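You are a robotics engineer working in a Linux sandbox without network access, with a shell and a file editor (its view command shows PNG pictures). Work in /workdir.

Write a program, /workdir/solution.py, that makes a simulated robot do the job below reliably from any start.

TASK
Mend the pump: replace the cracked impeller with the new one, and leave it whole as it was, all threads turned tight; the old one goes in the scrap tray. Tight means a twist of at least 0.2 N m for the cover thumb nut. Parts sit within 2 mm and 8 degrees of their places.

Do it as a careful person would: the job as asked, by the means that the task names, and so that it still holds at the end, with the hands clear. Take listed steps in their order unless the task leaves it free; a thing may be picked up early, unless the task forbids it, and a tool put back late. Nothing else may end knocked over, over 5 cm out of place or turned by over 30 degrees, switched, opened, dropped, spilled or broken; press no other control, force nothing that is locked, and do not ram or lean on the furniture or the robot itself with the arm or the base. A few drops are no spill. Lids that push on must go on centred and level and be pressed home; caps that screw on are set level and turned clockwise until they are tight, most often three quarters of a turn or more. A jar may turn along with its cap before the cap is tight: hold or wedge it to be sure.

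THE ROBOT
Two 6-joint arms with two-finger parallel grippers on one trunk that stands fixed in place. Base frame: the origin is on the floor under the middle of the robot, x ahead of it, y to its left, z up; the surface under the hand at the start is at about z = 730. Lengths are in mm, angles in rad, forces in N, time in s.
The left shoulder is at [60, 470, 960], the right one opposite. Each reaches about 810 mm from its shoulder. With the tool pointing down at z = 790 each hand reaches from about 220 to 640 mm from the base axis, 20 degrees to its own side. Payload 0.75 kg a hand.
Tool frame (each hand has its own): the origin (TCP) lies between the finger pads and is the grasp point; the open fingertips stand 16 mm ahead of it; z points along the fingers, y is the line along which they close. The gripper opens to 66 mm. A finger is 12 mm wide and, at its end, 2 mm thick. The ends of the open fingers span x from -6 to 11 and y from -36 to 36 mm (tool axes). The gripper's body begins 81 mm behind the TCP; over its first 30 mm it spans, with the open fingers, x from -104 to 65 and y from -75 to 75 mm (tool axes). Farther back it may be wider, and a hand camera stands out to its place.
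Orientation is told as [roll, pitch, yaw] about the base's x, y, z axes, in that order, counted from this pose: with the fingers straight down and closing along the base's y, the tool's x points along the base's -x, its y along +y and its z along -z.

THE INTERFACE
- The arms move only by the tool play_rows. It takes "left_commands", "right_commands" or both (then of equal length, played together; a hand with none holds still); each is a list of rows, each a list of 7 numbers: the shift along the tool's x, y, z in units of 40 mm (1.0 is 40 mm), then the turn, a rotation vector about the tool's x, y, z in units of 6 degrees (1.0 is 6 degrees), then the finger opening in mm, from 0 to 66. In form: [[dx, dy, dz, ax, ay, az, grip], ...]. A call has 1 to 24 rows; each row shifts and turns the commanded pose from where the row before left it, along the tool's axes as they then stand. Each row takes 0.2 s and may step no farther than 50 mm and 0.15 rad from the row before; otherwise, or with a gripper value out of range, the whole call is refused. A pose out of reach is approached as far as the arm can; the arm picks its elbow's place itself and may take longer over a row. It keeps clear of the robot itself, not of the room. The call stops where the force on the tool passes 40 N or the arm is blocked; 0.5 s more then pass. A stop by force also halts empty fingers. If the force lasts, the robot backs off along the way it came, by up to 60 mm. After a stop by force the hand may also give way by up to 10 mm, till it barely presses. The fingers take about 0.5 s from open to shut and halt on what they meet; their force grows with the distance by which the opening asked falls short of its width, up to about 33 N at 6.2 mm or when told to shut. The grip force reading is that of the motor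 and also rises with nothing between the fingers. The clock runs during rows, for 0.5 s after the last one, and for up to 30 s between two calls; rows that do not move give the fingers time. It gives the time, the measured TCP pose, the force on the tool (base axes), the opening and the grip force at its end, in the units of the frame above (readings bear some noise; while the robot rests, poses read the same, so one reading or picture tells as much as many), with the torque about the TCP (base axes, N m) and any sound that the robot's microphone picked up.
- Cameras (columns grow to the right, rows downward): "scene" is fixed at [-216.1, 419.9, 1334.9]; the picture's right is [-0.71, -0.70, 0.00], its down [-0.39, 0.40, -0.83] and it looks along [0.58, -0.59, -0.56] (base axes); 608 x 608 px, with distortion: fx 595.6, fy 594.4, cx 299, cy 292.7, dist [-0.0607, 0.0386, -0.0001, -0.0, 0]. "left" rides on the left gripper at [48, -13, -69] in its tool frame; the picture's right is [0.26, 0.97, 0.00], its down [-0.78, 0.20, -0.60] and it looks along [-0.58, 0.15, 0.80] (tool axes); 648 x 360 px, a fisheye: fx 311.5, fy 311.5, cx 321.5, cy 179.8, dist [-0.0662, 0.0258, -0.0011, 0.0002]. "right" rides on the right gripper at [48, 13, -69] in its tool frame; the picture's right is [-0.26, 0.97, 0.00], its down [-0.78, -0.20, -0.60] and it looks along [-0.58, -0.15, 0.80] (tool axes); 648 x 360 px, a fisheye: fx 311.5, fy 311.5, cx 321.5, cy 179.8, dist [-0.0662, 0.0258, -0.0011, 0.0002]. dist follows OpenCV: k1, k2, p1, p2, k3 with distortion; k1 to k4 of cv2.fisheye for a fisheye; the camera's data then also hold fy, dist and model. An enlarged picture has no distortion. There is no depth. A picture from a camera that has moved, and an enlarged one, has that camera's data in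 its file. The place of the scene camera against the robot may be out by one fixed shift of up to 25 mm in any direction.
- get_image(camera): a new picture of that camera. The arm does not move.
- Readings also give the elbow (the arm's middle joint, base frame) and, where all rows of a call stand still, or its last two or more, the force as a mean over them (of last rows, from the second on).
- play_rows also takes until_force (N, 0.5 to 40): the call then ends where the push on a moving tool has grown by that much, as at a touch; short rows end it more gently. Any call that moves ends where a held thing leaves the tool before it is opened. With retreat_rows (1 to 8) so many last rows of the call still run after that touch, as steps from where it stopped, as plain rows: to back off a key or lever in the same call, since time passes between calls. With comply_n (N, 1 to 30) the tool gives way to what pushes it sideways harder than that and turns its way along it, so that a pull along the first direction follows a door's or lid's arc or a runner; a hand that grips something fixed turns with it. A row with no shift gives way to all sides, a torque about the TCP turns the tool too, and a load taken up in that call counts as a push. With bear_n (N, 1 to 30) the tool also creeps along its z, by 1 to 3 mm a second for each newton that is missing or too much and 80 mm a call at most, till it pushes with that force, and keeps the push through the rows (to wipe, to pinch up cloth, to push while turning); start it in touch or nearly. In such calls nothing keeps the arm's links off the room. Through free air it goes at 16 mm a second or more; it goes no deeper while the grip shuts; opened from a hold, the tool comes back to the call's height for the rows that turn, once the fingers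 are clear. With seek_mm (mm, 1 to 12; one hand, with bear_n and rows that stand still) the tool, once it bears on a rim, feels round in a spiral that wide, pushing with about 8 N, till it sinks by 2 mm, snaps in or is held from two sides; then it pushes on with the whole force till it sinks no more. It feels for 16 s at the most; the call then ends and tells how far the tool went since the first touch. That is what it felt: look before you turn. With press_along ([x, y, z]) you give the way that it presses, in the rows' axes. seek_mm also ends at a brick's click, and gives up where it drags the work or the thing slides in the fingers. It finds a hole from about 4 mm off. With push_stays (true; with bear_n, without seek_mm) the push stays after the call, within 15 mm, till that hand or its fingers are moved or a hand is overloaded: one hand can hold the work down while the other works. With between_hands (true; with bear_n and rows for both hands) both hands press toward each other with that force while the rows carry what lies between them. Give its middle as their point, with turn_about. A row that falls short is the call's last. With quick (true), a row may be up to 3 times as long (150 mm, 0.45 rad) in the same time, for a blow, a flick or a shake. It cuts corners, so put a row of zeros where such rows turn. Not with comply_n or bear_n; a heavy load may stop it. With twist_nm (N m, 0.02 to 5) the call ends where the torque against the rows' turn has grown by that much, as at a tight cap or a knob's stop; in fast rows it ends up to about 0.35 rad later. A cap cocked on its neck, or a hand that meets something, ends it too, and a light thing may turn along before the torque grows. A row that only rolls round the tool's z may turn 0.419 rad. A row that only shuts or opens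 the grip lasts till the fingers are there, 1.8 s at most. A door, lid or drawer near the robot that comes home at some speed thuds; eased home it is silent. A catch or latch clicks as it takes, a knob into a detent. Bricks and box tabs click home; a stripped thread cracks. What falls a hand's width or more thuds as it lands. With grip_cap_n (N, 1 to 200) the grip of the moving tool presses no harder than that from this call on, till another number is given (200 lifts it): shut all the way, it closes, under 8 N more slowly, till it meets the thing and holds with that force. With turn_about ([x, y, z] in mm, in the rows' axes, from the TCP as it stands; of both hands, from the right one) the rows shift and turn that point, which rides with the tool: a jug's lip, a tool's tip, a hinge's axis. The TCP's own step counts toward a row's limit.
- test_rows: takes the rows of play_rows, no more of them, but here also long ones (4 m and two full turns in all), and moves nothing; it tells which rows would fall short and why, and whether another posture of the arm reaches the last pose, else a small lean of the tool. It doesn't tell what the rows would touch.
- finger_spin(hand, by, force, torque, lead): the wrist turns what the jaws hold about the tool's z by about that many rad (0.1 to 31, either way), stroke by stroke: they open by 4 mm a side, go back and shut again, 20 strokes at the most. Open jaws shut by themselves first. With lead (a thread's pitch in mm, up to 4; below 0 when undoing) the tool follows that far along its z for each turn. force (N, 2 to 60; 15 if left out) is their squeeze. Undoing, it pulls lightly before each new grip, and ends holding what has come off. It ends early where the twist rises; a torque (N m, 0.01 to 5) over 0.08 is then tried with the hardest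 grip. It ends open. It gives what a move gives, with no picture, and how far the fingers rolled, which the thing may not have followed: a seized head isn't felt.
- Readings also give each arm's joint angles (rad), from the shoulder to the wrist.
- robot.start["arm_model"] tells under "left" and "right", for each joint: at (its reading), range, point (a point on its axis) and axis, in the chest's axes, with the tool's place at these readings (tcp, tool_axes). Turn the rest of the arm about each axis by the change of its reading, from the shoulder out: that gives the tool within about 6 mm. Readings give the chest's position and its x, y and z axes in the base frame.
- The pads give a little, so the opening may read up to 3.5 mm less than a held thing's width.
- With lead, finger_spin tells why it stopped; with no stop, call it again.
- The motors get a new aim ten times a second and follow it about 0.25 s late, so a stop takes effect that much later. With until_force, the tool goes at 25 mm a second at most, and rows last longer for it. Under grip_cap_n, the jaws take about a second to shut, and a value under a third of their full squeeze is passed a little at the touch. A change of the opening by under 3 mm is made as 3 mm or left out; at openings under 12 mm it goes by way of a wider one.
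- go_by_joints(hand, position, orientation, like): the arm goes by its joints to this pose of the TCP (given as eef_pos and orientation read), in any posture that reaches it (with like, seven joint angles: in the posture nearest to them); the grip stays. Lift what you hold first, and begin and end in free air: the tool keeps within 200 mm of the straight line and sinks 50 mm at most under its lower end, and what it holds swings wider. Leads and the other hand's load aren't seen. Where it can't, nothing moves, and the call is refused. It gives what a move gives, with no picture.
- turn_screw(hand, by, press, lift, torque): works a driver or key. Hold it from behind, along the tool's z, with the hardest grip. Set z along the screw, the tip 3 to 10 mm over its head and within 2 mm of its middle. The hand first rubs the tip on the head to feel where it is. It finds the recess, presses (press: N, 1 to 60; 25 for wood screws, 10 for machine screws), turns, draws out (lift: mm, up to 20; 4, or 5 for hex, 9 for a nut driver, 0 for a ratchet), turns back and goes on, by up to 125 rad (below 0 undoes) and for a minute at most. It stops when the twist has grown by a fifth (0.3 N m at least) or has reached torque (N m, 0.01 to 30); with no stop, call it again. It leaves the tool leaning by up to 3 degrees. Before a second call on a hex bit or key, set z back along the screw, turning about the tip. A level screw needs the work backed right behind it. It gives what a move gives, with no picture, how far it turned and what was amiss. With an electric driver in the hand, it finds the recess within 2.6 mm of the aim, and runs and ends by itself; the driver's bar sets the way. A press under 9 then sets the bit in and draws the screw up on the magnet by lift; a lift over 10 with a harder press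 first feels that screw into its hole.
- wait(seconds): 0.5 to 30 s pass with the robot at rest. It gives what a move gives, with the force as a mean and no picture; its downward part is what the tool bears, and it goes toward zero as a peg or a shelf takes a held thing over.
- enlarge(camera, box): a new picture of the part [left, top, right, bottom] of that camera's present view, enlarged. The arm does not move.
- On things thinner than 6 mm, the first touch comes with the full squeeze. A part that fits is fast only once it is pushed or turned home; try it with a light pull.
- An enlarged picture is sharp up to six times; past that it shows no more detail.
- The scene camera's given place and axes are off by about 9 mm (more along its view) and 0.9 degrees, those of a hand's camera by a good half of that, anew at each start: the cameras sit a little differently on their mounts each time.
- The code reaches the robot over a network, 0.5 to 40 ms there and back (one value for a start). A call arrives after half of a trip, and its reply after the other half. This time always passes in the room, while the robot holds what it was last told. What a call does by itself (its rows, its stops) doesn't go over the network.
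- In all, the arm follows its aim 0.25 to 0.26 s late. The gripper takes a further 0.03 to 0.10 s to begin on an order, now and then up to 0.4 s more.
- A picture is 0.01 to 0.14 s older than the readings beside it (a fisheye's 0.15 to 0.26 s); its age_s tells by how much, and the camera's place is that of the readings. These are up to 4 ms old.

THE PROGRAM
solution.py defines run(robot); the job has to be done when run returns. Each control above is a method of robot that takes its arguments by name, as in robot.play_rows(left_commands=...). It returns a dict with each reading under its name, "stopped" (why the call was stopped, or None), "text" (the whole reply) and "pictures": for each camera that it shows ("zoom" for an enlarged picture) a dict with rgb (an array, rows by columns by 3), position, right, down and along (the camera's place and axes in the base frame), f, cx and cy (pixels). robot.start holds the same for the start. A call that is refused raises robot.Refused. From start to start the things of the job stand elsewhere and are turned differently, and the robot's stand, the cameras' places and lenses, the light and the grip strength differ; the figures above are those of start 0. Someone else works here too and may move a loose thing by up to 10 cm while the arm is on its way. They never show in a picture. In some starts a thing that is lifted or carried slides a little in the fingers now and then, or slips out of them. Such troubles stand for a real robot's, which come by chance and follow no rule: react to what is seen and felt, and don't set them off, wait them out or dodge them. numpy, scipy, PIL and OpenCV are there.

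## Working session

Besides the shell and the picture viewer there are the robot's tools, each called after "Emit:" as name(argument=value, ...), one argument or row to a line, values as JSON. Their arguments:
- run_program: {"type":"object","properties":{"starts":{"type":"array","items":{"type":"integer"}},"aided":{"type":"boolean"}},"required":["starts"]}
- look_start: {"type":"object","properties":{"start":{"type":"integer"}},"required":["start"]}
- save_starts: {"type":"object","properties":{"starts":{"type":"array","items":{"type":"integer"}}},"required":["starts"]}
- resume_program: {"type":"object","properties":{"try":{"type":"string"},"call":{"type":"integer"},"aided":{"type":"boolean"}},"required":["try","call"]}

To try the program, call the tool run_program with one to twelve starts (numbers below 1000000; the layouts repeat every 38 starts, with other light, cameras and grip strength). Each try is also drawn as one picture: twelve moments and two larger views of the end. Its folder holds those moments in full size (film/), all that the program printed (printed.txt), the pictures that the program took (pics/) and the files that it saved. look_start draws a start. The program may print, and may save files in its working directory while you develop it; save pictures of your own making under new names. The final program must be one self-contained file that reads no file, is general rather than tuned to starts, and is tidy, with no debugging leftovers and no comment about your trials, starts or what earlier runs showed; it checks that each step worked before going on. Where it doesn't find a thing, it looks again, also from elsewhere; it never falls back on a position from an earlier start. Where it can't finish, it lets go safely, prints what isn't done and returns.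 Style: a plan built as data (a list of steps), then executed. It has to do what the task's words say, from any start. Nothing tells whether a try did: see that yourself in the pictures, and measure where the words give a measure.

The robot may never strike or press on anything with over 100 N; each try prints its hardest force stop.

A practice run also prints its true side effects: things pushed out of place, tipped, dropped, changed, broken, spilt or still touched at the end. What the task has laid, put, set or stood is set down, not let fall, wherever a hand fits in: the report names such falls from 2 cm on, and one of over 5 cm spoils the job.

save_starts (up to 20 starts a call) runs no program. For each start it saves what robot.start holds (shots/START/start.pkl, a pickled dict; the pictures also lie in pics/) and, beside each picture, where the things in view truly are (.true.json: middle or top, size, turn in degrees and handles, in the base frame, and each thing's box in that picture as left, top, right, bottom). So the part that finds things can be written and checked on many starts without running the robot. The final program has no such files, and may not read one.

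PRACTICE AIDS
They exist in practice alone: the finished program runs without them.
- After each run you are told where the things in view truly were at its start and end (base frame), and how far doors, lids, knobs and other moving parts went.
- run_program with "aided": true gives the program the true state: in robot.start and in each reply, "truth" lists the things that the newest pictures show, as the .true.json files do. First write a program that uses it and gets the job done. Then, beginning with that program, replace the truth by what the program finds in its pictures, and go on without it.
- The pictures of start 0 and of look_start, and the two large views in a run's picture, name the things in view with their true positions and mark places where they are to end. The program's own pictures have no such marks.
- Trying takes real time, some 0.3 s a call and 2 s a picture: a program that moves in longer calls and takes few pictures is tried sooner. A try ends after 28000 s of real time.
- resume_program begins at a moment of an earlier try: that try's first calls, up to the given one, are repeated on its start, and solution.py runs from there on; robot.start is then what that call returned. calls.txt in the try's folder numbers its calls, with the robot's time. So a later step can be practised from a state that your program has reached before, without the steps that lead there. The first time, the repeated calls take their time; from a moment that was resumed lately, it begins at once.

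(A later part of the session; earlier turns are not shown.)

```bash
cd /workdir && cat src/f_scene.py
```

```text
# ---------------------------------------------------------------- what is where

TRAVEL_Z = 846.0
PLATFORM = upright((-320, 0, BENCH)), [Box(500, 900, 1, 105)]
LEAFLET = [Box(100, 400, 1, 250, (300, 0, 0))]     # kept free behind the pump, in its frame
WORK_PLACE = np.array([400.0, 20.0, BENCH])
WORK_AREA = around(WORK_PLACE, (250, 400))
NEAR_PUMP = np.array([(-260, -320), (110, 280)])    # where a dropped part is looked for
PERCH = spread((5, 5, 8), (10, 10, 0))    # the play of a thing that doesn't lie flat


class Scene:
    """The things of the job, where they are thought to be, and the ways of finding that out."""

    def __init__(self, robot):
        self.robot = robot
        self.arms = [Arm(robot, "left"), Arm(robot, "right")]
        self.pump, self.cover, self.tray = pump_body(), pump_cover(), scrap_tray()
        self.old, self.new = impeller("cracked impeller", DARK, 200), impeller("new impeller", BLUE, 4)
        self.nuts = [thumb_nut("left thumb nut", 1), thumb_nut("right thumb nut", -1)]
        self.things = [self.pump, self.cover, self.tray, self.old, self.new, *self.nuts]
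        for thing in self.things:
            thing.pose = upright(WORK_PLACE)
        for part in [self.old, self.cover, *self.nuts]:
            part.seated, part.pose = True, self.seat_of(part)

    def seat_of(self, part, yaw=0.0):
        return self.pump.pose @ upright(part.seat.place, yaw)

    def holder(self, thing):
        return next((arm for arm in self.arms if arm.held is thing), None)

    def members(self, thing):
        """A thing and the parts that sit in it."""
        return [thing] + [part for part in self.things if part.seated and thing is self.pump]

    def solids(self, thing):
        solids = list(thing.solids)
        for part in self.members(thing)[1:]:
            if not (self.cover.seated and part in (self.old, self.new)):
                solids += placed(part.solids, inv(thing.pose) @ part.pose)
        return solids

    def put_at(self, thing, pose):
        change = pose @ inv(thing.pose)
        for member in self.members(thing):
            member.pose, member.lost = change @ member.pose, False

    def seat(self, part, pose):
        """Note that a part sits in the pump. A nut stands 1 mm higher for each turn that it lacks."""
        local = inv(self.seat_of(part)) @ pose
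        part.seated, part.lost = True, False
        part.pose = self.seat_of(part, yaw_of(local) if part.period < np.pi else np.pi * (local[0, 0] < 0))
        self.wind(part, np.clip(local[2, 3], 0, part.seat.rest) * 2 * np.pi)

    def wind(self, part, undone):
        part.undone = undone
        part.pose = upright(self.seat_of(part)[:3, 3] + UP * np.clip(undone / (2 * np.pi), 0, part.seat.rest),
                            yaw_of(part.pose))

    def in_seat(self, part, pose):
        x, y, z = (inv(self.seat_of(part)) @ pose)[:3, 3]
        return np.hypot(x, y) < 3.5 and -2.5 < z < part.seat.rest + 2.5 and tilt_of(pose) < 0.1

    def lose(self, thing, why):
        """Give up a thing's place, so that it is looked for anew."""
        thing.handled |= thing.seated
        thing.lost, thing.seated, thing.misses = True, False, (*thing.misses, thing.pose[:3, 3])
        raise Trouble(f"the {thing} {why}")

    def backdrop(self, arm, thing):
        """What else the arm's camera has before it."""
        rest = [other for other in self.things if not (other.lost or other in self.members(thing) or self.holder(other))]
        load = [arm.load()] if arm.held not in (None, thing) else []
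        return [arm.fingers(), *load, *[(other.solids, inv(arm.camera) @ other.pose) for other in rest]]

    # ---- moving about

    def aloft(self, arm, tool):
        """The pose, raised till the hand and its load pass over everything."""
        points = hand_points(arm.grip)
        if arm.held:
            points = np.vstack([points, carry(arm.hold, arm.held.points)])
        return arm.eased(raised(tool, max(TRAVEL_Z - carry(tool, points)[:, 2].min(), 0)))

    def rise(self, arm):
        goal = self.aloft(arm, arm.pose)
        if goal[2, 3] > arm.pose[2, 3] + 3:
            arm.step(goal, stride=20)

    def rest(self, arm):
        goal = pointing_down((280, np.sign(arm.shoulder[1]) * 380, 1050), 0)
        if np.linalg.norm(goal[:3, 3] - arm.pose[:3, 3]) > 60:
            self.rise(arm)
            arm.step(goal)

    def travel(self, arm, goal):
        """Go over everything to a pose, with the other arm out of the way."""
        self.rest(self.arms[arm is self.arms[0]])
        if np.linalg.norm(arm.miss(goal, (0, 0, 0)) * (1, 1, 0, 60, 60, 60)) > 10:
            self.rise(arm)
            above = self.aloft(arm, goal)
            if above[2, 3] > goal[2, 3] + 3:
                arm.step(above)
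        arm.step(goal, stride=20 if goal[2, 3] < arm.pose[2, 3] - 3 and arm.pose[2, 3] < 920 else 40)

    def view(self, arm, point, height, swing=0.0):
        """Bring the camera so high over a point, looking at it past the open fingers or beside the load."""
        yaw = arm.azimuth(point) + swing
        if arm.held:
            tools = [pointing_down(point, yaw) @ frame((0.3 * height - 48, side * 0.55 * height, 69 - height))
                     for side in (-1, 1)]
        else:
            arm.grip, tools = 66.0, [pointing_down(point, yaw) @ frame((0.3 * height - 48, 0, 69 - height))]
        self.travel(arm, self.aloft(arm, min(tools, key=arm.stretch)))

    # ---- seeing

    def look(self, arm):
        """Take a picture; check by it how the load is held and, if the pump shows, where the arm is."""
        picture = arm.look()
        if arm.held:
            self.check_hold(arm, picture)
        if not self.pump.lost:
            fit = arm.sight(picture, self.solids(self.pump), self.pump.pose, self.backdrop(arm, self.pump))
            picture.has_pump = fit.sure
            report(self, arm, picture, fit, 'pump', picture.has_pump)  #D
            if picture.has_pump:
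                arm.learn(fit)
        return picture

    def check_hold(self, arm, picture):
        """Find how the held thing sits between the fingers; it may have slid and tipped."""
        thing = arm.held
        if arm.empty:
            raise Trouble(f"the {thing} has slipped out of the fingers")
        (solids, guess), about = arm.load(), inv(arm.hold) @ frame(thing.pad)
        others = self.backdrop(arm, thing)
        fit = Fit(picture, solids, guess, spread((2, 0.4, 2), (1, 3, 3)), others, about, (12, 8, 5, 3, 2))
        if fit.support < 0.72:
            starts = [slid(picture, solids, guess @ about @ nudge([0, 0, z, 0, tilt, 0]) @ inv(about), others, 10)
                      for z in (-8, -4, 0, 4, 8, 12) for tilt in (-0.3, -0.1, 0.1, 0.3)]
            for _, start in sorted(starts, key=lambda start: start[0])[-4:]:
                other = Fit(picture, solids, guess, spread((4, 0.6, 8), (4, 12, 8)), others, about, start=start)
                if other.support > fit.support + 0.06:
                    fit = other
        report_hold(self, arm, picture, fit)  #D
        if fit.good:
            arm.hold = arm.mount @ fit.pose

    def guesses(self, arm, picture, thing, area):
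        """Groups of poses that a thing may have. What has been handled may have fallen over, or onto the pump."""
        depth = depth_of(picture, self.backdrop(arm, thing))

        def turns(place, period):
            yaws = wrap(np.arange(0, period + 0.01, 0.26), period or 1)
            return [upright(place, yaw_of(thing.pose) + yaw) for yaw in yaws]

        grounds = [(BENCH, area, 4)]
        if thing.handled:
            near = np.clip(area, *(self.pump.pose[:2, 3] + NEAR_PUMP))
            grounds = [(BENCH, near, 4), (BENCH + FLANGE_Z + 5 * self.cover.seated, around(self.pump.pose[:, 3], 66), 2)]
            for height in np.linspace(0, thing.seat.entry, 3):
                yield turns(self.seat_of(thing)[:3, 3] + UP * height, thing.period)
        for attitude in thing.attitudes if thing.handled else thing.attitudes[:1]:
            period = 2 * np.pi if 0 < attitude.tilt < np.pi else thing.period
            for level, area, count in grounds:
                marks = [mark for mark in attitude.marks if level == BENCH or mark[4] > 0]
                for place in islice(likely_places(picture, arm.camera, depth, marks, area, level), count):
                    if level == BENCH or gap(place[None] - UP * 10, self.pump.pose, self.pump.bulk) < 0:
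                        yield turns(place, period) @ thing.lying(attitude)

    def match(self, arm, picture, thing, pose, play, start=None):
        """Fit a loose thing as lying flat, or as perched on something if that fits clearly better."""
        solids, others = self.solids(thing), self.backdrop(arm, thing)
        fit = arm.sight(picture, solids, pose, others, play, start)
        if not thing.handled or (fit.support > 0.75 and not on_pump(pose)):
            return fit
        start = inv(arm.camera) @ pose if start is None else start
        fits = [arm.sight(picture, solids, raised(pose, lift), others, np.hypot(play, PERCH),
                          frame(-lift * unit(start[:3, 3])) @ start) for lift in (0, 18)]
        least = fit.support + (0 if on_pump(pose) else 0.1)
        fits = [other for other in fits if other.good and other.support > least and not self.sunk(thing, other.place)]
        return max(fits, key=lambda other: other.merit, default=fit)

    def sunk(self, thing, pose):
        """Whether a thing in this pose would be inside the bench, its seat or another thing."""
        ground = self.seat_of(thing)[2, 3] if on_pump(pose) else BENCH
        return carry(pose, thing.points)[:, 2].min() < ground - 2.5

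    def sightings(self, arm, picture, thing, area=WORK_AREA):
        """The fits of a thing in an area, the best first."""
        solids, others, fits = self.solids(thing), self.backdrop(arm, thing), []
        twins = [nut.pose for nut in self.nuts if thing in self.nuts and not (nut is thing or nut.lost or self.holder(nut))]
        for poses in self.guesses(arm, picture, thing, area):
            starts = [slid(picture, solids, inv(arm.camera) @ pose, others, 12) for pose in poses]
            best = np.argmax([score for score, _ in starts])
            fit = self.match(arm, picture, thing, poses[best], spread((15, 15, 0.3), (0.2, 0.2, 15)), starts[best][1])
            report(self, arm, picture, fit, f'spot {thing} {poses[best][:3, 3].round()}', fit.sure)  #D
            if fit.good and colours_agree(picture, solids, fit.pose, others):
                fits += [fit] if all(np.hypot(*(fit.place - twin)[:2, 3]) > 20 for twin in twins) else []
        return sorted(fits, key=lambda fit: -fit.merit)

    def accept(self, arm, thing, fit):
        self.put_at(thing, arm.learn(fit))
        if thing.handled and self.in_seat(thing, thing.pose):
            self.seat(thing, thing.pose)

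    def spot(self, arm, picture, thing, area=WORK_AREA, least=0.0):
        """Note where a thing is if the picture shows that for sure."""
        fits = [fit for fit in self.sightings(arm, picture, thing, area) if fit.sure and fit.support > least]
        if fits:
            self.accept(arm, thing, fits[0])
        return bool(fits)

    def resight(self, arm, thing):
        """Take a new look at a thing that is expected under the hand."""
        picture = self.look(arm)
        if thing.seated:
            if not picture.has_pump:
                self.lose(thing, "doesn't show in the pump")
            return
        fit = self.match(arm, picture, thing, thing.pose, spread((3, 3, 0.3), (0.2, 0.2, 5)))
        report(self, arm, picture, fit, f'resight {thing}', fit.sure)  #D
        if fit.support < 0.7 or not fit.sure:
            others = [other for other in self.sightings(arm, picture, thing, around(thing.pose[:, 3], 150)) if other.sure]
            if others and (others[0].support > fit.support + 0.1 or not fit.good):
                fit = others[0]
        if not fit.good:
            self.lose(thing, "is not where it was")
        self.accept(arm, thing, fit)

    def has_left(self, arm, picture, thing):
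        """Whether what little shows of a thing says that it isn't in its place any more."""
        fit = arm.sight(picture, thing.solids, thing.pose, self.backdrop(arm, thing), spread((2, 2, 0.3), (0.2, 0.2, 2)))
        report(self, arm, picture, fit, f'still {thing}', fit.support > 0.45)  #D
        return fit.seen > 20 and fit.support < 0.45

    def nearest(self, point, free=False):
        busy = [arm for arm in self.arms if arm.held and not free]
        return min(busy or self.arms, key=lambda arm: np.linalg.norm(point - arm.shoulder))

    def find(self, thing):
        """Look for a lost thing where it was last, round about that, and then over the whole bench."""
        if not thing.lost:
            return
        last = np.r_[thing.pose[:2, 3], BENCH]
        views = [(last, 250, swing) for swing in (0, 1.4, -1.4)] if np.any(last != WORK_PLACE) else []
        wide = [WORK_PLACE + (x, y, 0) for x in (-110, 70) for y in (140, -140)]
        wide.sort(key=lambda point: np.linalg.norm(point - last))
        views += [(point, height, swing) for height, swing in ((350, 0.5), (240, -1.2)) for point in wide]
        for point, height, swing in views:
            arm, picture = self.inspect(point, height, swing)
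            for fit in self.sightings(arm, picture, thing)[:3]:
                place = fit.place[:3, 3]
                if sum(np.linalg.norm(place - miss) < 20 for miss in thing.misses) < 2:
                    waist = carry(fit.place, UP * thing.attitudes[0].waist)
                    if self.spot(*self.inspect(waist, 170, swing / 2), thing, around(place, 50), 0.68 * thing.handled):
                        return
                    thing.misses += (place,)
        thing.misses = ()
        raise Trouble(f"the {thing} can't be found")

    def inspect(self, point, height, swing=0.0, arm=None):
        """A picture of a point from so high over it, but short of the leaflet, with the arm that took it."""
        arm, point = arm or self.nearest(point), np.minimum(point, (self.pump.pose[0, 3] + 70, np.inf, np.inf))
        self.view(arm, point, height, swing * np.sign(arm.shoulder[1]))
        return arm, self.look(arm)

    def calibrate(self, arm):
        """Learn an arm's errors from views of the pump."""
        sightings = 0
        for height, swing in ((170, 0.0), (140, 1.0), (150, -1.0), (220, 0.5)):
            _, picture = self.inspect(carry(self.pump.pose, UP * FLANGE_Z), height, swing, arm)
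            for thing in (self.new, self.tray):
                if thing.lost:
                    self.spot(arm, picture, thing, least=0.75)
            sightings += picture.has_pump
            if sightings == 2:
                return
        raise Trouble("the pump can't be made out")

    def survey(self):
        for arm in self.arms:
            picture = Picture(self.robot.start["pictures"][arm.name])
            if not arm.find_mount(picture):
                self.rest(arm)
                picture = arm.look()
                if not arm.find_mount(picture):
                    raise Trouble(f"the {arm.name} camera can't make out its fingers")
            if self.pump.lost:
                self.spot(arm, picture, self.pump)
        self.find(self.pump)
        self.pump.lost = True
        arm, picture = self.inspect(carry(self.pump.pose, UP * FLANGE_Z), 190)
        if not self.spot(arm, picture, self.pump, around(self.pump.pose[:, 3], 100)):
            raise Trouble("the pump can't be made out")
        yaw = wrap(yaw_of(self.pump.pose), np.pi)
        self.put_at(self.pump, upright((*self.pump.pose[:2, 3], BENCH), yaw if abs(yaw) > 0.2 else 0.0))
        for arm in sorted(self.arms, key=lambda other: other is not arm):
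            self.calibrate(arm)
        self.find(self.new)
        self.find(self.tray)
```

```bash
cd /workdir && cat src/g_job.py src/h_plan.py
```

```text
# ---------------------------------------------------------------- the work

FREE_BENCH = (-160, -280), (80, 220)   # corners of the room round the pump, in its frame
SPARE_OPENING = 16.0
STEEPEST = 0.7              # the lean at which the hand's body still clears the bench
LONGEST_SLIDE = 15.0        # of a thing that is still in the fingers
GRASP_WITHIN = spread((0.8, 0.8, 1.2), 1)
SEAT_WITHIN = spread((0.45, 0.45, 1.5), (0.7, 0.7, 0.5))
THREAD = 6 * 2 * np.pi      # the turn from tight to free; a turn is 1 mm
SNUG, TIGHT = 0.22, 0.32    # N m at the wrist


class Job(Scene):
    """Choosing how to handle the things, and handling them."""

    # ---- choosing

    def strain(self, arm, tools, thing, limit=np.inf):
        """How awkward it is to handle a thing in each of these tool poses; infinite where it can't be done."""
        high = tools.copy()
        high[:, 2, 3] = np.maximum(tools[:, 2, 3], TRAVEL_Z + thing.attitudes[0].waist + 11)
        stretch = np.maximum(arm.stretch(tools), arm.stretch(high))
        costs = (np.maximum(stretch - 545, 0) / 15) ** 2 + 0.2 * arm.wrist(tools)[1] ** 2 + 84 * (1 + tools[:, 2, 2])
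        able = (costs < limit) & (tilt_of(tools) > np.pi - STEEPEST) & (np.abs(tools[:, 2, 1]) < 0.25)
        able[able] = arm.reaches(tools[able]) & arm.reaches(high[able])
        costs[~able] = np.inf
        if able.any():
            room = self.room(hand_points(thing.width + SPARE_OPENING), tools[able], thing)
            costs[able] += np.where(room < 3, np.inf, np.maximum(25 - room, 0) ** 2 / 40)
        return costs

    def room(self, points, poses, thing):
        """How far the points, carried to each of the poses, are from everything but the thing."""
        points = carry_each(poses, points)
        bodies = [(other.pose, other.bulk) for other in self.things
                  if not (other is thing or other.lost or self.holder(other))]
        return np.min([gap(points, pose, bulk) for pose, bulk in [PLATFORM, (self.pump.pose, LEAFLET), *bodies]], 0)

    def choose(self, thing, targets, costs):
        """The best arm, hold and target for a thing, or None."""
        holder, least, best = self.holder(thing), np.inf, None
        grasps = [(0.0, holder, holder.hold)] if holder else []
        for arm in [] if holder else self.arms:
            holds = thing.holds(thing.attitude)
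            strains = self.strain(arm, thing.pose @ np.linalg.inv(holds), thing)
            grasps += [(cost, arm, hold) for cost, hold in zip(strains, holds)]
        for cost, arm, hold in sorted(grasps, key=lambda grasp: grasp[0]):
            if cost + np.min(costs) >= least:
                break
            with np.errstate(invalid="ignore"):
                totals = cost + costs + self.strain(arm, targets @ inv(hold), thing, least - cost - costs)
            if totals.min() < least:
                least, best = totals.min(), (arm, hold, targets[totals.argmin()])
        say('choose', thing, least, best and (best[0].name, pose_text(best[2]), 'leans', np.pi - tilt_of(np.array([thing.pose, best[2]]) @ inv(best[1]))))  #D
        return best

    def bare_places(self, thing, shared):
        """Poses on the free bench near the pump, with their costs. shared: both hands are to reach them."""
        step, margin = (45, 30) if thing.fallen else (15, 10)
        places = [(x, y, 0) for x in range(-140, 90, step) for y in range(-240, 220, step)]
        poses = np.array([upright(place, yaw) for place in places for yaw in YAWS[::2]])
        points = carry(thing.lying(thing.attitude), thing.points)
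        poses = poses[inside(carry_each(poses, points), FREE_BENCH).all(1)]
        costs, poses = np.linalg.norm(poses[:, :3, 3], axis=1) / 80, self.pump.pose @ poses
        room = self.room(points, poses, thing)
        costs += np.maximum(30 - room, 0) ** 2 / 60
        for arm in self.arms:
            costs += arm.loose * np.linalg.norm(poses[:, :2, 3] - arm.pose[:2, 3], axis=1) / 10
        for arm in self.arms if shared else ():
            costs += (np.maximum(np.linalg.norm(poses[:, :2, 3] - arm.shoulder[:2], axis=1) - 540, 0) / 10) ** 2
        poses, costs = poses[room > margin], costs[room > margin]
        return self.stages(thing, poses, costs) if thing.fallen else (poses, costs)

    def stages(self, thing, places, costs):
        """Poses on these places that leave a fallen thing nearer upright, or else easier to take by its top."""
        now, poses, totals = thing.attitudes.index(thing.attitude), [], []
        spins = YAWS[::2] if thing.attitude.tilt == np.pi else [0.0]
        for attitude in thing.attitudes[now - 1:now + 1]:
            onward = np.min([self.strain(arm, places @ thing.lying(attitude) @ inv(hold), thing) for arm in self.arms
                             for hold in thing.holds(attitude)[-2:]], 0) if attitude.tilt else 0.0
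            for extra in (0.0, 0.13, 0.26, 0.39):
                poses += [places @ thing.lying(attitude, extra) @ upright((0, 0, 0), spin) for spin in spins]
                totals += [costs + np.minimum(onward, 99) + 100 * (attitude.tilt + extra)] * len(spins)
        return np.vstack(poses), np.concatenate(totals)

    def turning(self, nut):
        """The arm that turns a nut, how far it falls short of doing so upright, and half a stroke."""
        arm = self.nearest(nut.pose[:3, 3], free=True)
        stretch = arm.stretch(raised(self.seat_of(nut) @ inv(nut.hold(0, 0)), 30))
        return (arm, 0.0, FULL_ROLL) if stretch < FULL_STRETCH else (arm, stretch - FULL_STRETCH + 8, 0.7)

    def nut_grasp(self, nut, roll):
        """The tool's pose on a nut that is on its stud: the higher the nut, the deeper it lies in the fingers."""
        arm, short, _ = self.turning(nut)
        seat = self.seat_of(nut)[:3, 3]
        lean = np.arcsin(short / (WRIST + nut.pad[2]) / np.cos(roll)) if short else 0.0
        hold = nut.hold(arm.azimuth(seat) + roll, lean)
        return frame((seat + nut.pose[:3, 3]) / 2 + UP) @ inv(hold)

    # ---- taking and putting

    def approach(self, arm, thing, hold):
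        """Bring the open fingers round a thing, looking on the way."""
        for height in (60 - 40 * (np.pi - tilt_of(thing.pose @ inv(hold))), 22):
            expected = thing.pose
            arm.grip = thing.width + SPARE_OPENING
            self.travel(arm, arm.eased(raised(thing.pose @ inv(hold), height)))
            self.resight(arm, thing)
            if np.linalg.norm(six_of(inv(expected) @ thing.pose) / spread(15, 20)) > 1:
                raise Moved
        arm.step(thing.pose @ inv(hold), stride=8)
        arm.settle(thing.pose @ inv(hold), GRASP_WITHIN)

    def grip(self, arm, thing):
        thing.handled = True
        arm.squeeze(0, grip_cap_n=thing.grip_force)
        if thing.grip_force < 10:
            arm.note(self.robot.wait(seconds=1.5))
        say('grip', thing, brief(arm))  #D
        if not (-9 if thing.soft else -4) < arm.opening - thing.width < 2.5:
            self.lose(thing, "isn't between the fingers")
        thing.misses = ()

    def take(self, arm, thing):
        """Lift a gripped thing clear, and see how it is held."""
        hold = inv(arm.pose) @ thing.pose
        arm.held, arm.hold = thing, frame((0, -carry(hold, UP * thing.attitude.waist)[1], 0)) @ hold
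        clear, thing.seated = thing.seat.entry + 8 if on_pump(thing.pose) else 12, False
        arm.step(raised(arm.pose, clear), stride=4, free=False)
        self.rise(arm)
        self.look(arm)

    def pick(self, thing, targets, costs=0.0):
        """Get a thing into a hand that can bring it to one of the targets; tell the arm and that target."""
        for _ in range(8):
            choice = self.choose(thing, targets, costs)
            if choice is None:
                return None
            arm, hold, target = choice
            if arm.held:
                return arm, target
            with suppress(Moved):
                self.approach(arm, thing, hold)
                self.grip(arm, thing)
                self.take(arm, thing)
        raise Trouble(f"the {thing} can't be picked up")

    def fetch(self, thing, targets):
        """As pick, but a thing that has slid, or that its hand can't bring there, is set down and taken anew."""
        self.find(thing)
        for _ in range(4):
            choice = self.pick(thing, targets)
            if choice and not choice[0].loose:
                return choice
            self.lay_aside(thing, shared=not choice)
        raise Trouble(f"no hand can bring the {thing} there")

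    def release(self, arm):
        """Open the fingers and draw them up."""
        thing = arm.held
        thing.pose = arm.pose @ arm.hold
        arm.held = None
        arm.squeeze(thing.width + SPARE_OPENING, grip_cap_n=200)
        arm.step(arm.eased(raised(arm.pose, 35)), stride=10)

    def set_down(self, arm, target, into=None):
        """Lower the held thing till it stands, let go and see that it stands there."""
        thing = arm.held
        self.travel(arm, raised(target, 25) @ inv(arm.hold))
        picture = self.look(arm)
        if into and self.has_left(arm, picture, into):
            raise Moved
        arm.step(raised(target, 5) @ inv(arm.hold), stride=8)
        arm.step(raised(target, -3) @ inv(arm.hold), stride=3, free=False)
        say('down', thing, self.height_over(arm, target), brief(arm))  #D
        if self.height_over(arm, target) > LONGEST_SLIDE:
            raise Trouble(f"something is in the way of the {thing}")
        self.release(arm)
        thing.pose = thing.settled(BENCH + (TRAY_FLOOR if into else 0))
        self.resight(arm, thing)

    def lay_aside(self, thing, shared=False):
        """Stand a thing on the free bench. One that has fallen over is turned upright, stage by stage."""
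        self.find(thing)
        for _ in range(8):
            fallen = thing.fallen
            choice = self.pick(thing, *self.bare_places(thing, shared))
            if choice:
                self.set_down(*choice)
                if not thing.fallen:
                    return
            elif thing.fallen == fallen and not self.holder(thing):
                self.lose(thing, "lies where no hand can take it")
        raise Trouble(f"the {thing} can't be laid aside")

    def scrap(self, thing):
        """Set a thing down in the tray."""
        tray, places = self.tray, np.array([upright((0, 0, TRAY_FLOOR), yaw) for yaw in YAWS])
        for _ in range(5):
            self.find(tray)
            self.find(thing)
            middle = carry(inv(tray.pose) @ thing.pose, UP * 15)
            if not self.holder(thing) and np.all(np.abs(middle) < (45, 35, 35)):
                return
            arm, _ = self.fetch(thing, tray.pose @ places)
            self.view(arm, tray.pose[:3, 3], 220)
            self.resight(arm, tray)
            with suppress(Moved):
                self.set_down(*self.fetch(thing, tray.pose @ places), into=tray)
        raise Trouble(f"the {thing} isn't in the tray")

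    # ---- fitting

    def height_over(self, arm, target):
        return (arm.pose @ arm.hold)[2, 3] - target[2, 3]

    def enter(self, arm, target):
        """Line the held part up just over its guide and sink it; tell whether the guide has taken it."""
        entry = arm.held.seat.entry
        arm.step(raised(target, entry + 5) @ inv(arm.hold), stride=5)
        arm.settle(raised(target, entry) @ inv(arm.hold), SEAT_WITHIN, arm.hold[:3, 3], short=4)
        for depth in (4.5, 6.5):
            arm.sink(self.height_over(arm, target) - entry + depth)
            say('  sink', six_of(inv(target) @ arm.pose @ arm.hold) / spread(1, 1), truth_of(arm.held), brief(arm))  #D
            if self.height_over(arm, target) < entry - 2:
                return True
        return False

    def lower(self, arm, target):
        """Feel down the guide in short steps; tell whether the held part gets to the end of it."""
        stalls, rest = 0, arm.held.seat.rest
        while stalls < 2 and self.height_over(arm, target) > rest + 0.5:
            before = self.height_over(arm, target)
            arm.step(raised(target, max(before - 6, rest - 3) - 2 * stalls) @ inv(arm.hold), stride=3, free=False)
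            stalls = stalls + 1 if before - self.height_over(arm, target) < 1.5 else 0
            say('  lower', six_of(inv(target) @ arm.pose @ arm.hold) / spread(1, 1), truth_of(arm.held), brief(arm))  #D
        return self.height_over(arm, target) < rest + 2.5

    def insert(self, arm, target):
        """Bring the held part onto its guide and down it, trying a little to each side if it catches."""
        part = arm.held
        seat = part.seat
        if part is self.cover:
            above = raised(target, seat.entry + 20) @ inv(arm.hold)
            self.travel(arm, arm.eased(min((above @ frame((0, y, 0)) for y in (-60, 60)), key=arm.stretch)))
            self.look(arm)
        self.travel(arm, raised(target, seat.entry + 14) @ inv(arm.hold))
        for x, y in ((0, 0), (0, 0), (0, 0), (1, 0), (-1, 0), (0, 1), (0, -1), (1, 1), (-1, -1), (1, -1), (-1, 1)):
            self.look(arm)
            aim = frame((x, y, 0)) @ target
            if self.enter(arm, aim) and self.lower(arm, aim):
                return
            arm.step(raised(arm.pose, seat.entry + 12 - self.height_over(arm, target)), stride=4, free=False)
        raise Trouble(f"the {part} doesn't go on")

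    def fit(self, part):
        """Put a part on its shaft or studs."""
        self.find(part)
        if part.seated:
            return
        targets = np.array([self.seat_of(part, yaw) for yaw in np.arange(0, 6.28, part.seat.period)])
        arm, target = self.fetch(part, targets)
        self.insert(arm, target)
        self.release(arm)
        self.seat(part, raised(target, part.seat.rest))
        self.check_seated(arm, part)

    def check_seated(self, arm, part):
        """See that a part is in its seat, and tell how high it stands there."""
        picture = self.look(arm)
        others = self.backdrop(arm, part)
        fit = arm.sight(picture, part.solids, part.pose, others, spread((1, 1, 2), (1, 1, 3)))
        report(self, arm, picture, fit, f'seated {part} {six_of(inv(part.pose) @ fit.place) / spread(1, 1)}', fit.good)  #D
        if not (fit.good and self.in_seat(part, fit.place) and colours_agree(picture, part.solids, fit.pose, others)):
            self.lose(part, "doesn't show in its seat")
        return fit.place[2, 3] - self.seat_of(part)[2, 3]

    # ---- the nuts

    def twirl(self, nut, angle):
        """Turn the hand that is at a nut about the stud."""
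        arm, short, _ = self.turning(nut)
        if short:
            arm.swing(angle, nut.pad)
        else:
            arm.spin(angle)

    def regrip(self, arm, nut, start, roll):
        """Let go of a nut, turn the hand back from one roll to another and grip again."""
        arm.squeeze(nut.width + SPARE_OPENING)
        self.twirl(nut, start - roll)
        arm.settle(self.nut_grasp(nut, start), spread((1.3, 1.3, 1.7), 1.5))
        self.grip(arm, nut)

    def reach_nut(self, arm, nut, roll):
        self.approach(arm, nut, inv(self.nut_grasp(nut, roll)) @ nut.pose)
        self.grip(arm, nut)

    def comes_off(self, arm, nut):
        """Pull lightly at a nut, and tell whether it follows."""
        gripped = arm.pose
        for _ in range(2):
            arm.step(raised(arm.pose, 13), stride=3, free=False)
            rise = arm.pose[2, 3] - gripped[2, 3]
            say('pull', rise, truth_of(nut), brief(arm))  #D
            if rise > 5.5:
                nut.pose = raised(nut.pose, rise)
                return True
        arm.step(gripped, stride=3, free=False)
        return False

    def unscrew(self, nut):
        """Turn a nut back till a light pull lifts it off."""
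        arm, _, half = self.turning(nut)
        self.reach_nut(arm, nut, -half)
        for _ in range(int(THREAD / half)):
            self.twirl(nut, 2 * half)
            if arm.twist > -SNUG:
                self.wind(nut, nut.undone + 2 * half)
            say('stroke', nut.undone / 6.283, arm.twist, truth_of(nut), brief(arm))  #D
            if nut.undone > THREAD + 2.5 and arm.opening > nut.width - 2.7 and self.comes_off(arm, nut):
                return self.take(arm, nut)
            self.regrip(arm, nut, -half, half)
        raise Trouble(f"the {nut} doesn't come off")

    def take_off(self, nut):
        self.find(nut)
        if nut.seated:
            self.unscrew(nut)
        self.lay_aside(nut)

    @staticmethod
    def feels_tight(twists):
        """Whether the twists of the last pulls show a tight nut; the fingers slip on its knurl soon after."""
        snug = np.array(twists) > SNUG
        return (snug[-4:].sum() >= 2 and max(twists[-4:-1]) > TIGHT) or snug[-12:].sum() >= 7

    def screw_on(self, nut):
        """Turn a nut down, the last of the way in short pulls, till it feels tight and is seen to be down."""
        self.fit(nut)
        arm, _, half = self.turning(nut)
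        self.reach_nut(arm, nut, half)
        roll, twists = half, [0.0]
        while not self.feels_tight(twists) and nut.undone > -np.pi:
            if roll < 0.15 - half:
                self.regrip(arm, nut, half, roll)
                roll = half
            angle = min(roll + half, max(nut.undone - 3.5, 0.15 if twists[-1] > SNUG else 0.35))
            self.twirl(nut, -angle)
            roll -= angle
            twists.append(arm.twist)
            self.wind(nut, nut.undone - angle)
            say('screw', nut.undone / 6.283, arm.twist, truth_of(nut), brief(arm))  #D
        arm.squeeze(nut.width + SPARE_OPENING)
        arm.step(arm.eased(raised(arm.pose, 35)), stride=10)
        self.wind(nut, 0.0)
        height = self.check_seated(arm, nut)
        if height > 0.9 or not self.feels_tight(twists):
            self.wind(nut, height * 2 * np.pi)
            raise Trouble(f"the {nut} isn't tight yet")

    # ---- ending

    def clear_hands(self):
        for arm in self.arms:
            self.rest(arm)

    def give_up(self):
        """Set down whatever is still held, and move the hands clear."""
        self.recover()
        for arm in self.arms:
            if arm.held:
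                self.lay_aside(arm.held)
        self.clear_hands()

    def recover(self):
        """After a trouble: see what is still held, let go of the rest, and lift the hands."""
        for arm in self.arms:
            arm.note(self.robot.wait(seconds=1.5))
            if arm.held and arm.empty:
                arm.held.lost, arm.held.pose, arm.held = True, arm.pose @ arm.hold, None
            if not arm.held and arm.grip < 10:
                arm.squeeze(arm.opening + 12, grip_cap_n=200)
            self.rise(arm)
# ---------------------------------------------------------------- the plan

TRIES = 10


def make_plan(job):
    """The steps: what each is to bring about, the method that does it, and its arguments."""
    plan = [("find the pump, the new impeller and the scrap tray", job.survey)]
    plan += [(f"unscrew the {nut} and lay it aside", job.take_off, nut) for nut in job.nuts]
    plan += [("lay the cover aside", job.lay_aside, job.cover),
             ("put the cracked impeller in the scrap tray", job.scrap, job.old),
             ("fit the new impeller", job.fit, job.new),
             ("fit the cover", job.fit, job.cover)]
    plan += [(f"screw the {nut} on tight", job.screw_on, nut) for nut in job.nuts]
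    return plan + [("move the hands clear", job.clear_hands)]


def attempt(job, aim, method, *arguments):
    """Do a step, again and again if it meets trouble; tell whether it was done."""
    for count in range(TRIES):
        try:
            if count:
                job.recover()
            method(*arguments)
            return True
        except (Trouble, job.robot.Refused) as trouble:
            print(f"Trying to {aim}: {trouble}.")
            say('TROUBLE', aim, trouble)  #D
    return False


def run(robot):
    robot = dev_robot(robot)  #D
    job = Job(robot)
    plan = make_plan(job)
    plan = dev_plan(job, plan)  #D
    while plan and attempt(job, *plan[0]):
        dev_done(job, plan)  #D
        plan.pop(0)
    if plan:
        attempt(job, "let go safely", job.give_up)
        print("Not done: " + "; ".join(step[0] for step in plan) + ".")
    else:
        print("The pump is mended.")
```

```bash
cd /workdir && cat build.py devtools.py x_drop.py x2.py x1.py rs.sh ed.py; cat sim.py | head -150
```

```text
"""build.py final | dev [resume_folder call] [steps=N] [x=file]"""
import sys,glob,re
src='\n\n'.join(open(f).read().strip('\n')+'\n' for f in sorted(glob.glob('/workdir/src/[a-y]_*.py')))
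a=sys.argv[1:]
if a[0]=='final':
    src=''.join(l for l in src.splitlines(True) if not l.rstrip().endswith('#D'))
else:
    opt=dict(x.split('=') for x in a if '=' in x); a=[x for x in a if '=' not in x]
    src+=open('/workdir/devtools.py').read()+f"\nRESUME={(a[1],int(a[2])) if len(a)>1 else None}\nSTEPS={opt.get('steps')}\n"
    if 'x' in opt: src+=open(opt['x']).read()
compile(src,'solution.py','exec'); open('/workdir/solution.py','w').write(src); print(len(src.splitlines()),'lines')
import pickle, time, os, glob, json
np.set_printoptions(precision=2,suppress=True,linewidth=200)
_out=None; _spy=None
def say(*a):
    global _out
    if _out is None: _out=open('dev.txt','w')
    print(f'[{_spy.n} {_spy.t:.0f}s]' if _spy else '',*[round(x,2) if isinstance(x,float) else x for x in a],file=_out,flush=True)
def _raw(f):
    d=json.load(open(f[:-4]+'.json')); d['rgb']=cv2.imread(f)[...,::-1].copy(); return d
class Spy:
    def __init__(s,robot,resume=None):
        global _spy
        _spy=s; s._r=robot; s.Refused=robot.Refused; s.n=0; s.t=0; s.old=[]; s.f=open('log.pkl','wb'); s.known={}; s.truth=None
        s.start=robot.start
        if resume:
            e=pickle.load(open(f'/workdir/runs/{resume[0]}/log.pkl','rb')); s.start=dict(e['r'])
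            s.start['pictures']={k:dict(v,rgb=cv2.imdecode(v['rgb'],1)) for k,v in e['pics'].items()}
        s._add('start',{},s.start)
        if resume: s.n=resume[1]
    def _add(s,name,kw,r):
        rr={k:v for k,v in r.items() if k!='pictures'}; s.t=r.get('time_s',s.t); s.truth=r.get('truth') or s.truth
        pics={k:dict(v,rgb=cv2.imencode('.png',v['rgb'])[1]) for k,v in (r.get('pictures') or {}).items()}
        pickle.dump(dict(n=s.n,name=name,kw=kw,r=rr,pics=pics,state=state_of(_job) if pics and _job else None),s.f); s.f.flush()
    def __getattr__(s,name):
        def f(**kw):
            s.n+=1
            r=getattr(s._r,name)(**kw); s._add(name,kw,r); return r
        return f
_job=None
def state_of(job):
    return dict(arms=[{k:(v.name if k=='held' and v else v) for k,v in vars(a).items() if k not in('robot','reply')} for a in job.arms],
                things=[{k:v for k,v in vars(t).items() if k in('seated','lost','pose','undone','handled','misses')} for t in job.things])
def load_state(job,st):
    for t,d in zip(job.things,st['things']): vars(t).update(d)
    for a,d in zip(job.arms,st['arms']):
        vars(a).update(d); a.held=next((t for t in job.things if t.name==d['held']),None)
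def dev_robot(robot): return Spy(robot,RESUME)
def dev_plan(job,plan):
    global _job
    _job=job
    if RESUME:
        st=pickle.load(open(f'/workdir/runs/{RESUME[0]}/state{RESUME[1]}.pkl','rb')); load_state(job,st)
        plan=plan[len(plan)-st['left']:]
    if STEPS: 
        global _cut
        _cut=max(len(plan)-STEPS,0); plan=plan[:STEPS]
    if 'experiment' in globals(): plan=[('experiment',experiment,job)]
    return plan
_cut=0
def dev_done(job,plan):
    st=state_of(job); st['left']=len(plan)-1+_cut; pickle.dump(st,open(f'state{_spy.n}.pkl','wb')); say('DONE',plan[0][0],'cpu',time.process_time())
_names={'left thumb nut':'cover thumb nut','right thumb nut':'cover thumb nut','cover':'pump cover'}
def truth_of(thing):
    c=[t for t in _spy.truth or [] if t['name']==_names.get(thing.name,thing.name)]
    if not c: return ''
    arm=_job.holder(thing); P=arm.pose@arm.hold if arm else thing.pose
    t=min(c,key=lambda t:np.linalg.norm(np.array(t['centre'])-P[:3,3]))
    return f"T({t['centre'][0]:.0f},{t['centre'][1]:.0f},{t['centre'][2]:.0f} y{wrap(t['yaw']+90,360):.0f} t{t['tilt']})"
def pose_text(P): return f"({P[0,3]:.1f},{P[1,3]:.1f},{P[2,3]:.1f} y{np.degrees(yaw_of(P)):.1f} t{np.degrees(tilt_of(P)):.1f})"
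def report(job,arm,picture,fit,name,ok):
    cam=arm.true_pose(arm.joints,fit.errors)@arm.mount; d=six_of(inv(arm.pose)@arm.true_pose(arm.joints,fit.errors))/spread(1,1)
    th=next((t for t in job.things[1:] if t.name in name),None)
    say(arm.name[0],name,'OK' if ok else 'no',f'{fit.support:.2f}/{fit.seen:.0f}','arm',d.round(1),pose_text(cam@fit.pose) if name!='pump' else '',truth_of(th) if th else '')
    _draw(picture,fit)
def report_hold(job,arm,picture,fit):
    H=arm.mount@fit.pose; w=carry(H,UP*arm.held.attitude.waist)
    say(arm.name[0],'hold',arm.held,f'{fit.support:.2f}/{fit.seen:.0f}','waist',w.round(1),'change',(turn_of(H@inv(arm.hold))*57.3).round(1),pose_text(arm.pose@H),truth_of(arm.held),'open',arm.opening)
    _draw(picture,fit)
def _draw(p,fit):
    p.fits=getattr(p,'fits',[])+[fit]; draw(p,p.fits,'')
def draw(p,fits,name,sc=2):
    if _spy.old: return
    im=cv2.resize(np.clip(p.rgb[...,::-1]*170,0,255).astype(np.uint8),None,fx=sc,fy=sc,interpolation=cv2.INTER_CUBIC)
    for f in fits:
        if not hasattr(f,'misses'): continue
        px=p.project(carry(f.pose,f.edges.points))
        for q,m,c in zip(px,f.misses,f.clear):
            cv2.circle(im,tuple(np.round(((q+.5)*sc-.5)*16).astype(int)),16,(0,255,0) if c>.25 and abs(m)<1.2 else (255,0,255),-1,cv2.LINE_AA,4)
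    cv2.putText(im,f'{_spy.n} {name}',(10,30),0,1,(0,255,255),2)
    cv2.imwrite(f'fit{_spy.n:04d}.jpg',im)
def brief(a):
    r,h=a.reply,a.name
    return f"F={r[h+'_ft_force']} M={r[h+'_moment']} open={r[h+'_opening']} ff={r[h+'_finger_force']} lag={(a.lag*1000).round()}"

def drop(job, thing, pose):
    job.find(thing)
    if not job.holder(thing):
        job.fetch(thing, np.array([pose @ upright((0,0,0), yaw) for yaw in YAWS]))
    arm = job.holder(thing)
    _, _, target = job.choose(thing, np.array([pose @ upright((0,0,0), yaw) for yaw in YAWS]), 0.0) or (0,0,pose)
    job.travel(arm, target @ inv(arm.hold))
    arm.squeeze(thing.width + 14, grip_cap_n=200)
    arm.note(job.robot.wait(seconds=1.0))
    arm.step(arm.eased(raised(arm.pose, 30)))
    thing.pose, arm.held, thing.lost, thing.handled = target, None, True, True
    job.recover()
    say('DROPPED', thing, pose_text(target))

def drop(job, thing, pose):
    job.find(thing)
    if not job.holder(thing):
        job.fetch(thing, np.array([pose @ upright((0,0,0), yaw) for yaw in YAWS]))
    arm = job.holder(thing)
    _, _, target = job.choose(thing, np.array([pose @ upright((0,0,0), yaw) for yaw in YAWS]), 0.0) or (0,0,pose)
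    job.travel(arm, target @ inv(arm.hold))
    arm.squeeze(thing.width + 14, grip_cap_n=200)
    arm.note(job.robot.wait(seconds=1.0))
    arm.step(arm.eased(raised(arm.pose, 30)))
    thing.pose, arm.held, thing.lost, thing.handled = target, None, True, True
    job.recover()
    say('DROPPED', thing, pose_text(target))
def experiment(job):
    rng = np.random.default_rng(2)
    nut = job.nuts[0]; nut.handled = True
    for k in range(6):
        place = job.pump.pose[:3, 3] + (rng.uniform(-130, -70), rng.uniform(-60, 120), 115)
        drop(job, nut, upright(place) @ nudge(np.r_[0, 0, 0, rng.normal(0, .15, 2), 0]))
        say('LIES', truth_of(nut), [(t['centre'], t['tilt']) for t in _spy.truth if 'nut' in t['name']])
        ok = attempt(job, 'lay aside', job.lay_aside, nut)
        say('RESULT', ok, truth_of(nut))
        if not ok: break

def drop(job, thing, pose):
    job.find(thing)
    if not job.holder(thing):
        job.fetch(thing, np.array([pose @ upright((0,0,0), yaw) for yaw in YAWS]))
    arm = job.holder(thing)
    _, _, target = job.choose(thing, np.array([pose @ upright((0,0,0), yaw) for yaw in YAWS]), 0.0) or (0,0,pose)
    job.travel(arm, target @ inv(arm.hold))
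    arm.squeeze(thing.width + 14, grip_cap_n=200)
    arm.note(job.robot.wait(seconds=1.0))
    arm.step(arm.eased(raised(arm.pose, 30)))
    thing.pose, arm.held, thing.lost, thing.handled = target, None, True, True
    job.recover()
    say('DROPPED', thing, pose_text(target))
def experiment(job):
    rng = np.random.default_rng(1)
    nut = job.nuts[0]; nut.handled = True
    for k in range(6):
        drop(job, nut, raised(job.seat_of(nut), rng.uniform(25, 45)) @ nudge(np.r_[rng.normal(0, 3, 2), 0, rng.normal(0, .08, 2), 0]))
        ok = attempt(job, 'take off', job.take_off, nut)
        say('RESULT', ok, truth_of(nut))
        if not ok: break
#!/bin/bash
# summary of runs
for d in "$@"; do echo "== $d, last: $(grep DONE $d/dev.txt | tail -1 | cut -c1-70)"; grep -E "TROUBLE" $d/dev.txt | cut -c1-150 | head -8; grep ' hold ' $d/dev.txt | awk '{s=$0; sub(/.*waist \[/,"",s); sub(/\].*/,"",s); split(s,a," "); if (a[3]>13.2||a[3]<7) print}' | cut -c1-170 | head -8; echo "sinks: $(grep -c '  sink' $d/dev.txt)"; grep -E "seated" $d/dev.txt | sed -E 's/ arm .*//' | cut -c1-120; done
def sub(path, old, new):
    path='/workdir/src/'+path; s=open(path).read(); assert s.count(old)==1, (s.count(old),old)
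    open(path,'w').write(s.replace(old,new))
def between(path, a, b, new):
    path='/workdir/src/'+path; s=open(path).read(); assert s.count(a)==1,(s.count(a),a); i=s.index(a); j=s.index(b,i) if b else len(s)
    open(path,'w').write(s[:i]+new+s[j:])
# kinematic dry run of the plan on the saved layouts
from t14 import *
LOG=[]
def say(*a):
    if a[0] in('choose','TROUBLE'): LOG.append(' '.join(f'{x:.1f}' if isinstance(x,float) else str(x) for x in a))
import dv; dv.say=say
for n in('report','report_hold','truth_of','brief','dev_done'): setattr(dv,n,lambda *a:'')
dv.pose_text=lambda P:str(P[:3,3].round())+' t%.2f'%tilt_of(P)
class Fake:
    Refused=KeyError
    def __init__(s,st): s.start=st; s.r={k:v for k,v in st.items() if k!='pictures'}; s.t=0; s.c={}; s.smax=0; s.gmin=(99,'')
    def wait(s,seconds): s.t+=seconds; return s.r
    def play_rows(s,left_commands=None,right_commands=None,**o):
        a=s.job.arms[left_commands is None]; rows=left_commands or right_commands; n=a.name; s.t+=.5+.2*len(rows)
        for r in rows: assert np.linalg.norm(r[:3])*40<=50 and (np.linalg.norm(r[3:6])*6<=8.59 or np.linalg.norm(r[:5])<1e-5 and abs(r[5])*6<24),r
        j=a.joints; C=s.c.get(n,a.reading)
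        for r in rows: C=C@nudge(np.array(r[:6])*spread(40,6)); j=a.solve(C,j)
        s.c[n]=C; j=np.clip(a.joints,j-LAGS[1],j-LAGS[0]); P=a.forward(j)[0]; s.smax=max(s.smax,a.stretch(P)); assert abs(j[5])<3 and abs(j[3])<3,j
        s.r=dict(s.r,stopped=None,text=''); s.r[n+'_eef_pos']=P[:3,3]; s.r[n+'_orientation']=Rotation.from_matrix(P[:3,:3]@FINGERS_DOWN).as_euler('xyz'); s.r[n+'_joint angles']=np.insert(j,2,0)
        near=min([t for t in s.job.things if t.width and not(t in(s.job.old,s.job.new) and t.seated and s.job.cover.seated)],key=lambda t:np.linalg.norm(carry(t.pose,UP*t.attitude.waist)-carry(P,t.pad)))
        s.r[n+'_finger_force']=30; t=a.held or near; s.r[n+'_opening']=max(a.grip,t.width-1); s.r[n+'_moment']=[0,0,.35 if t.undone<.4 and 'nut' in t.name and s.job.new.seated else 0]
        if P[2,3]<800:
            pts=carry(P,hand_points(s.r[n+'_opening'])); s.gmin=min(s.gmin,*[(round(float(gap(pts,o.pose,o.bulk)),1),t.name,o.name) for o in s.job.things if o is not t and not s.job.holder(o)],(round(float(gap(pts,*PLATFORM)),1),t.name,'platform'))
        return s.r
def look(self,arm):
    arm.robot.t+=.5
    if arm.held: arm.held.pose=arm.pose@arm.hold
    p=type('P',(),dict(has_pump=True,has_load=True))(); return p
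Scene.look=look; Scene.resight=lambda s,a,t:look(s,a); Job.check_seated=lambda *a:0.0; Scene.has_left=lambda *a:False
for s in map(int,sys.argv[2:]) if len(sys.argv)>2 else range(38):
    tr=truth(s); R=Fake(pickle.load(open(f'shots/{s}/start.pkl','rb'))); job=R.job=Job(R); LOG.clear(); t0=time.time()
    job.put_at(job.pump,upright((*tr['pump cover']['centre'][:2],730))); job.put_at(job.new,tpose(tr['new impeller'])); job.put_at(job.tray,tpose(tr['scrap tray']))
    plan=make_plan(job)[1:]
    for a in job.arms: job.calibrate(a)
    while plan and attempt(job,*plan[0]): LOG.append(f'DONE {plan.pop(0)[0]} {R.t:.0f}')
    print(s,job.pump.pose[:2,3],'left',len(plan),f't={R.t:.0f} smax={R.smax:.0f} gap={R.gmin} cpu={time.time()-t0:.0f}',[job.turning(n)[1] for n in job.nuts],'choices',sum(l.startswith('choose') for l in LOG),'inf',[l.split(' inf')[0][7:] for l in LOG if ' inf' in l],flush=True)
    if sys.argv[1]=='v': print('\n'.join(LOG))
```

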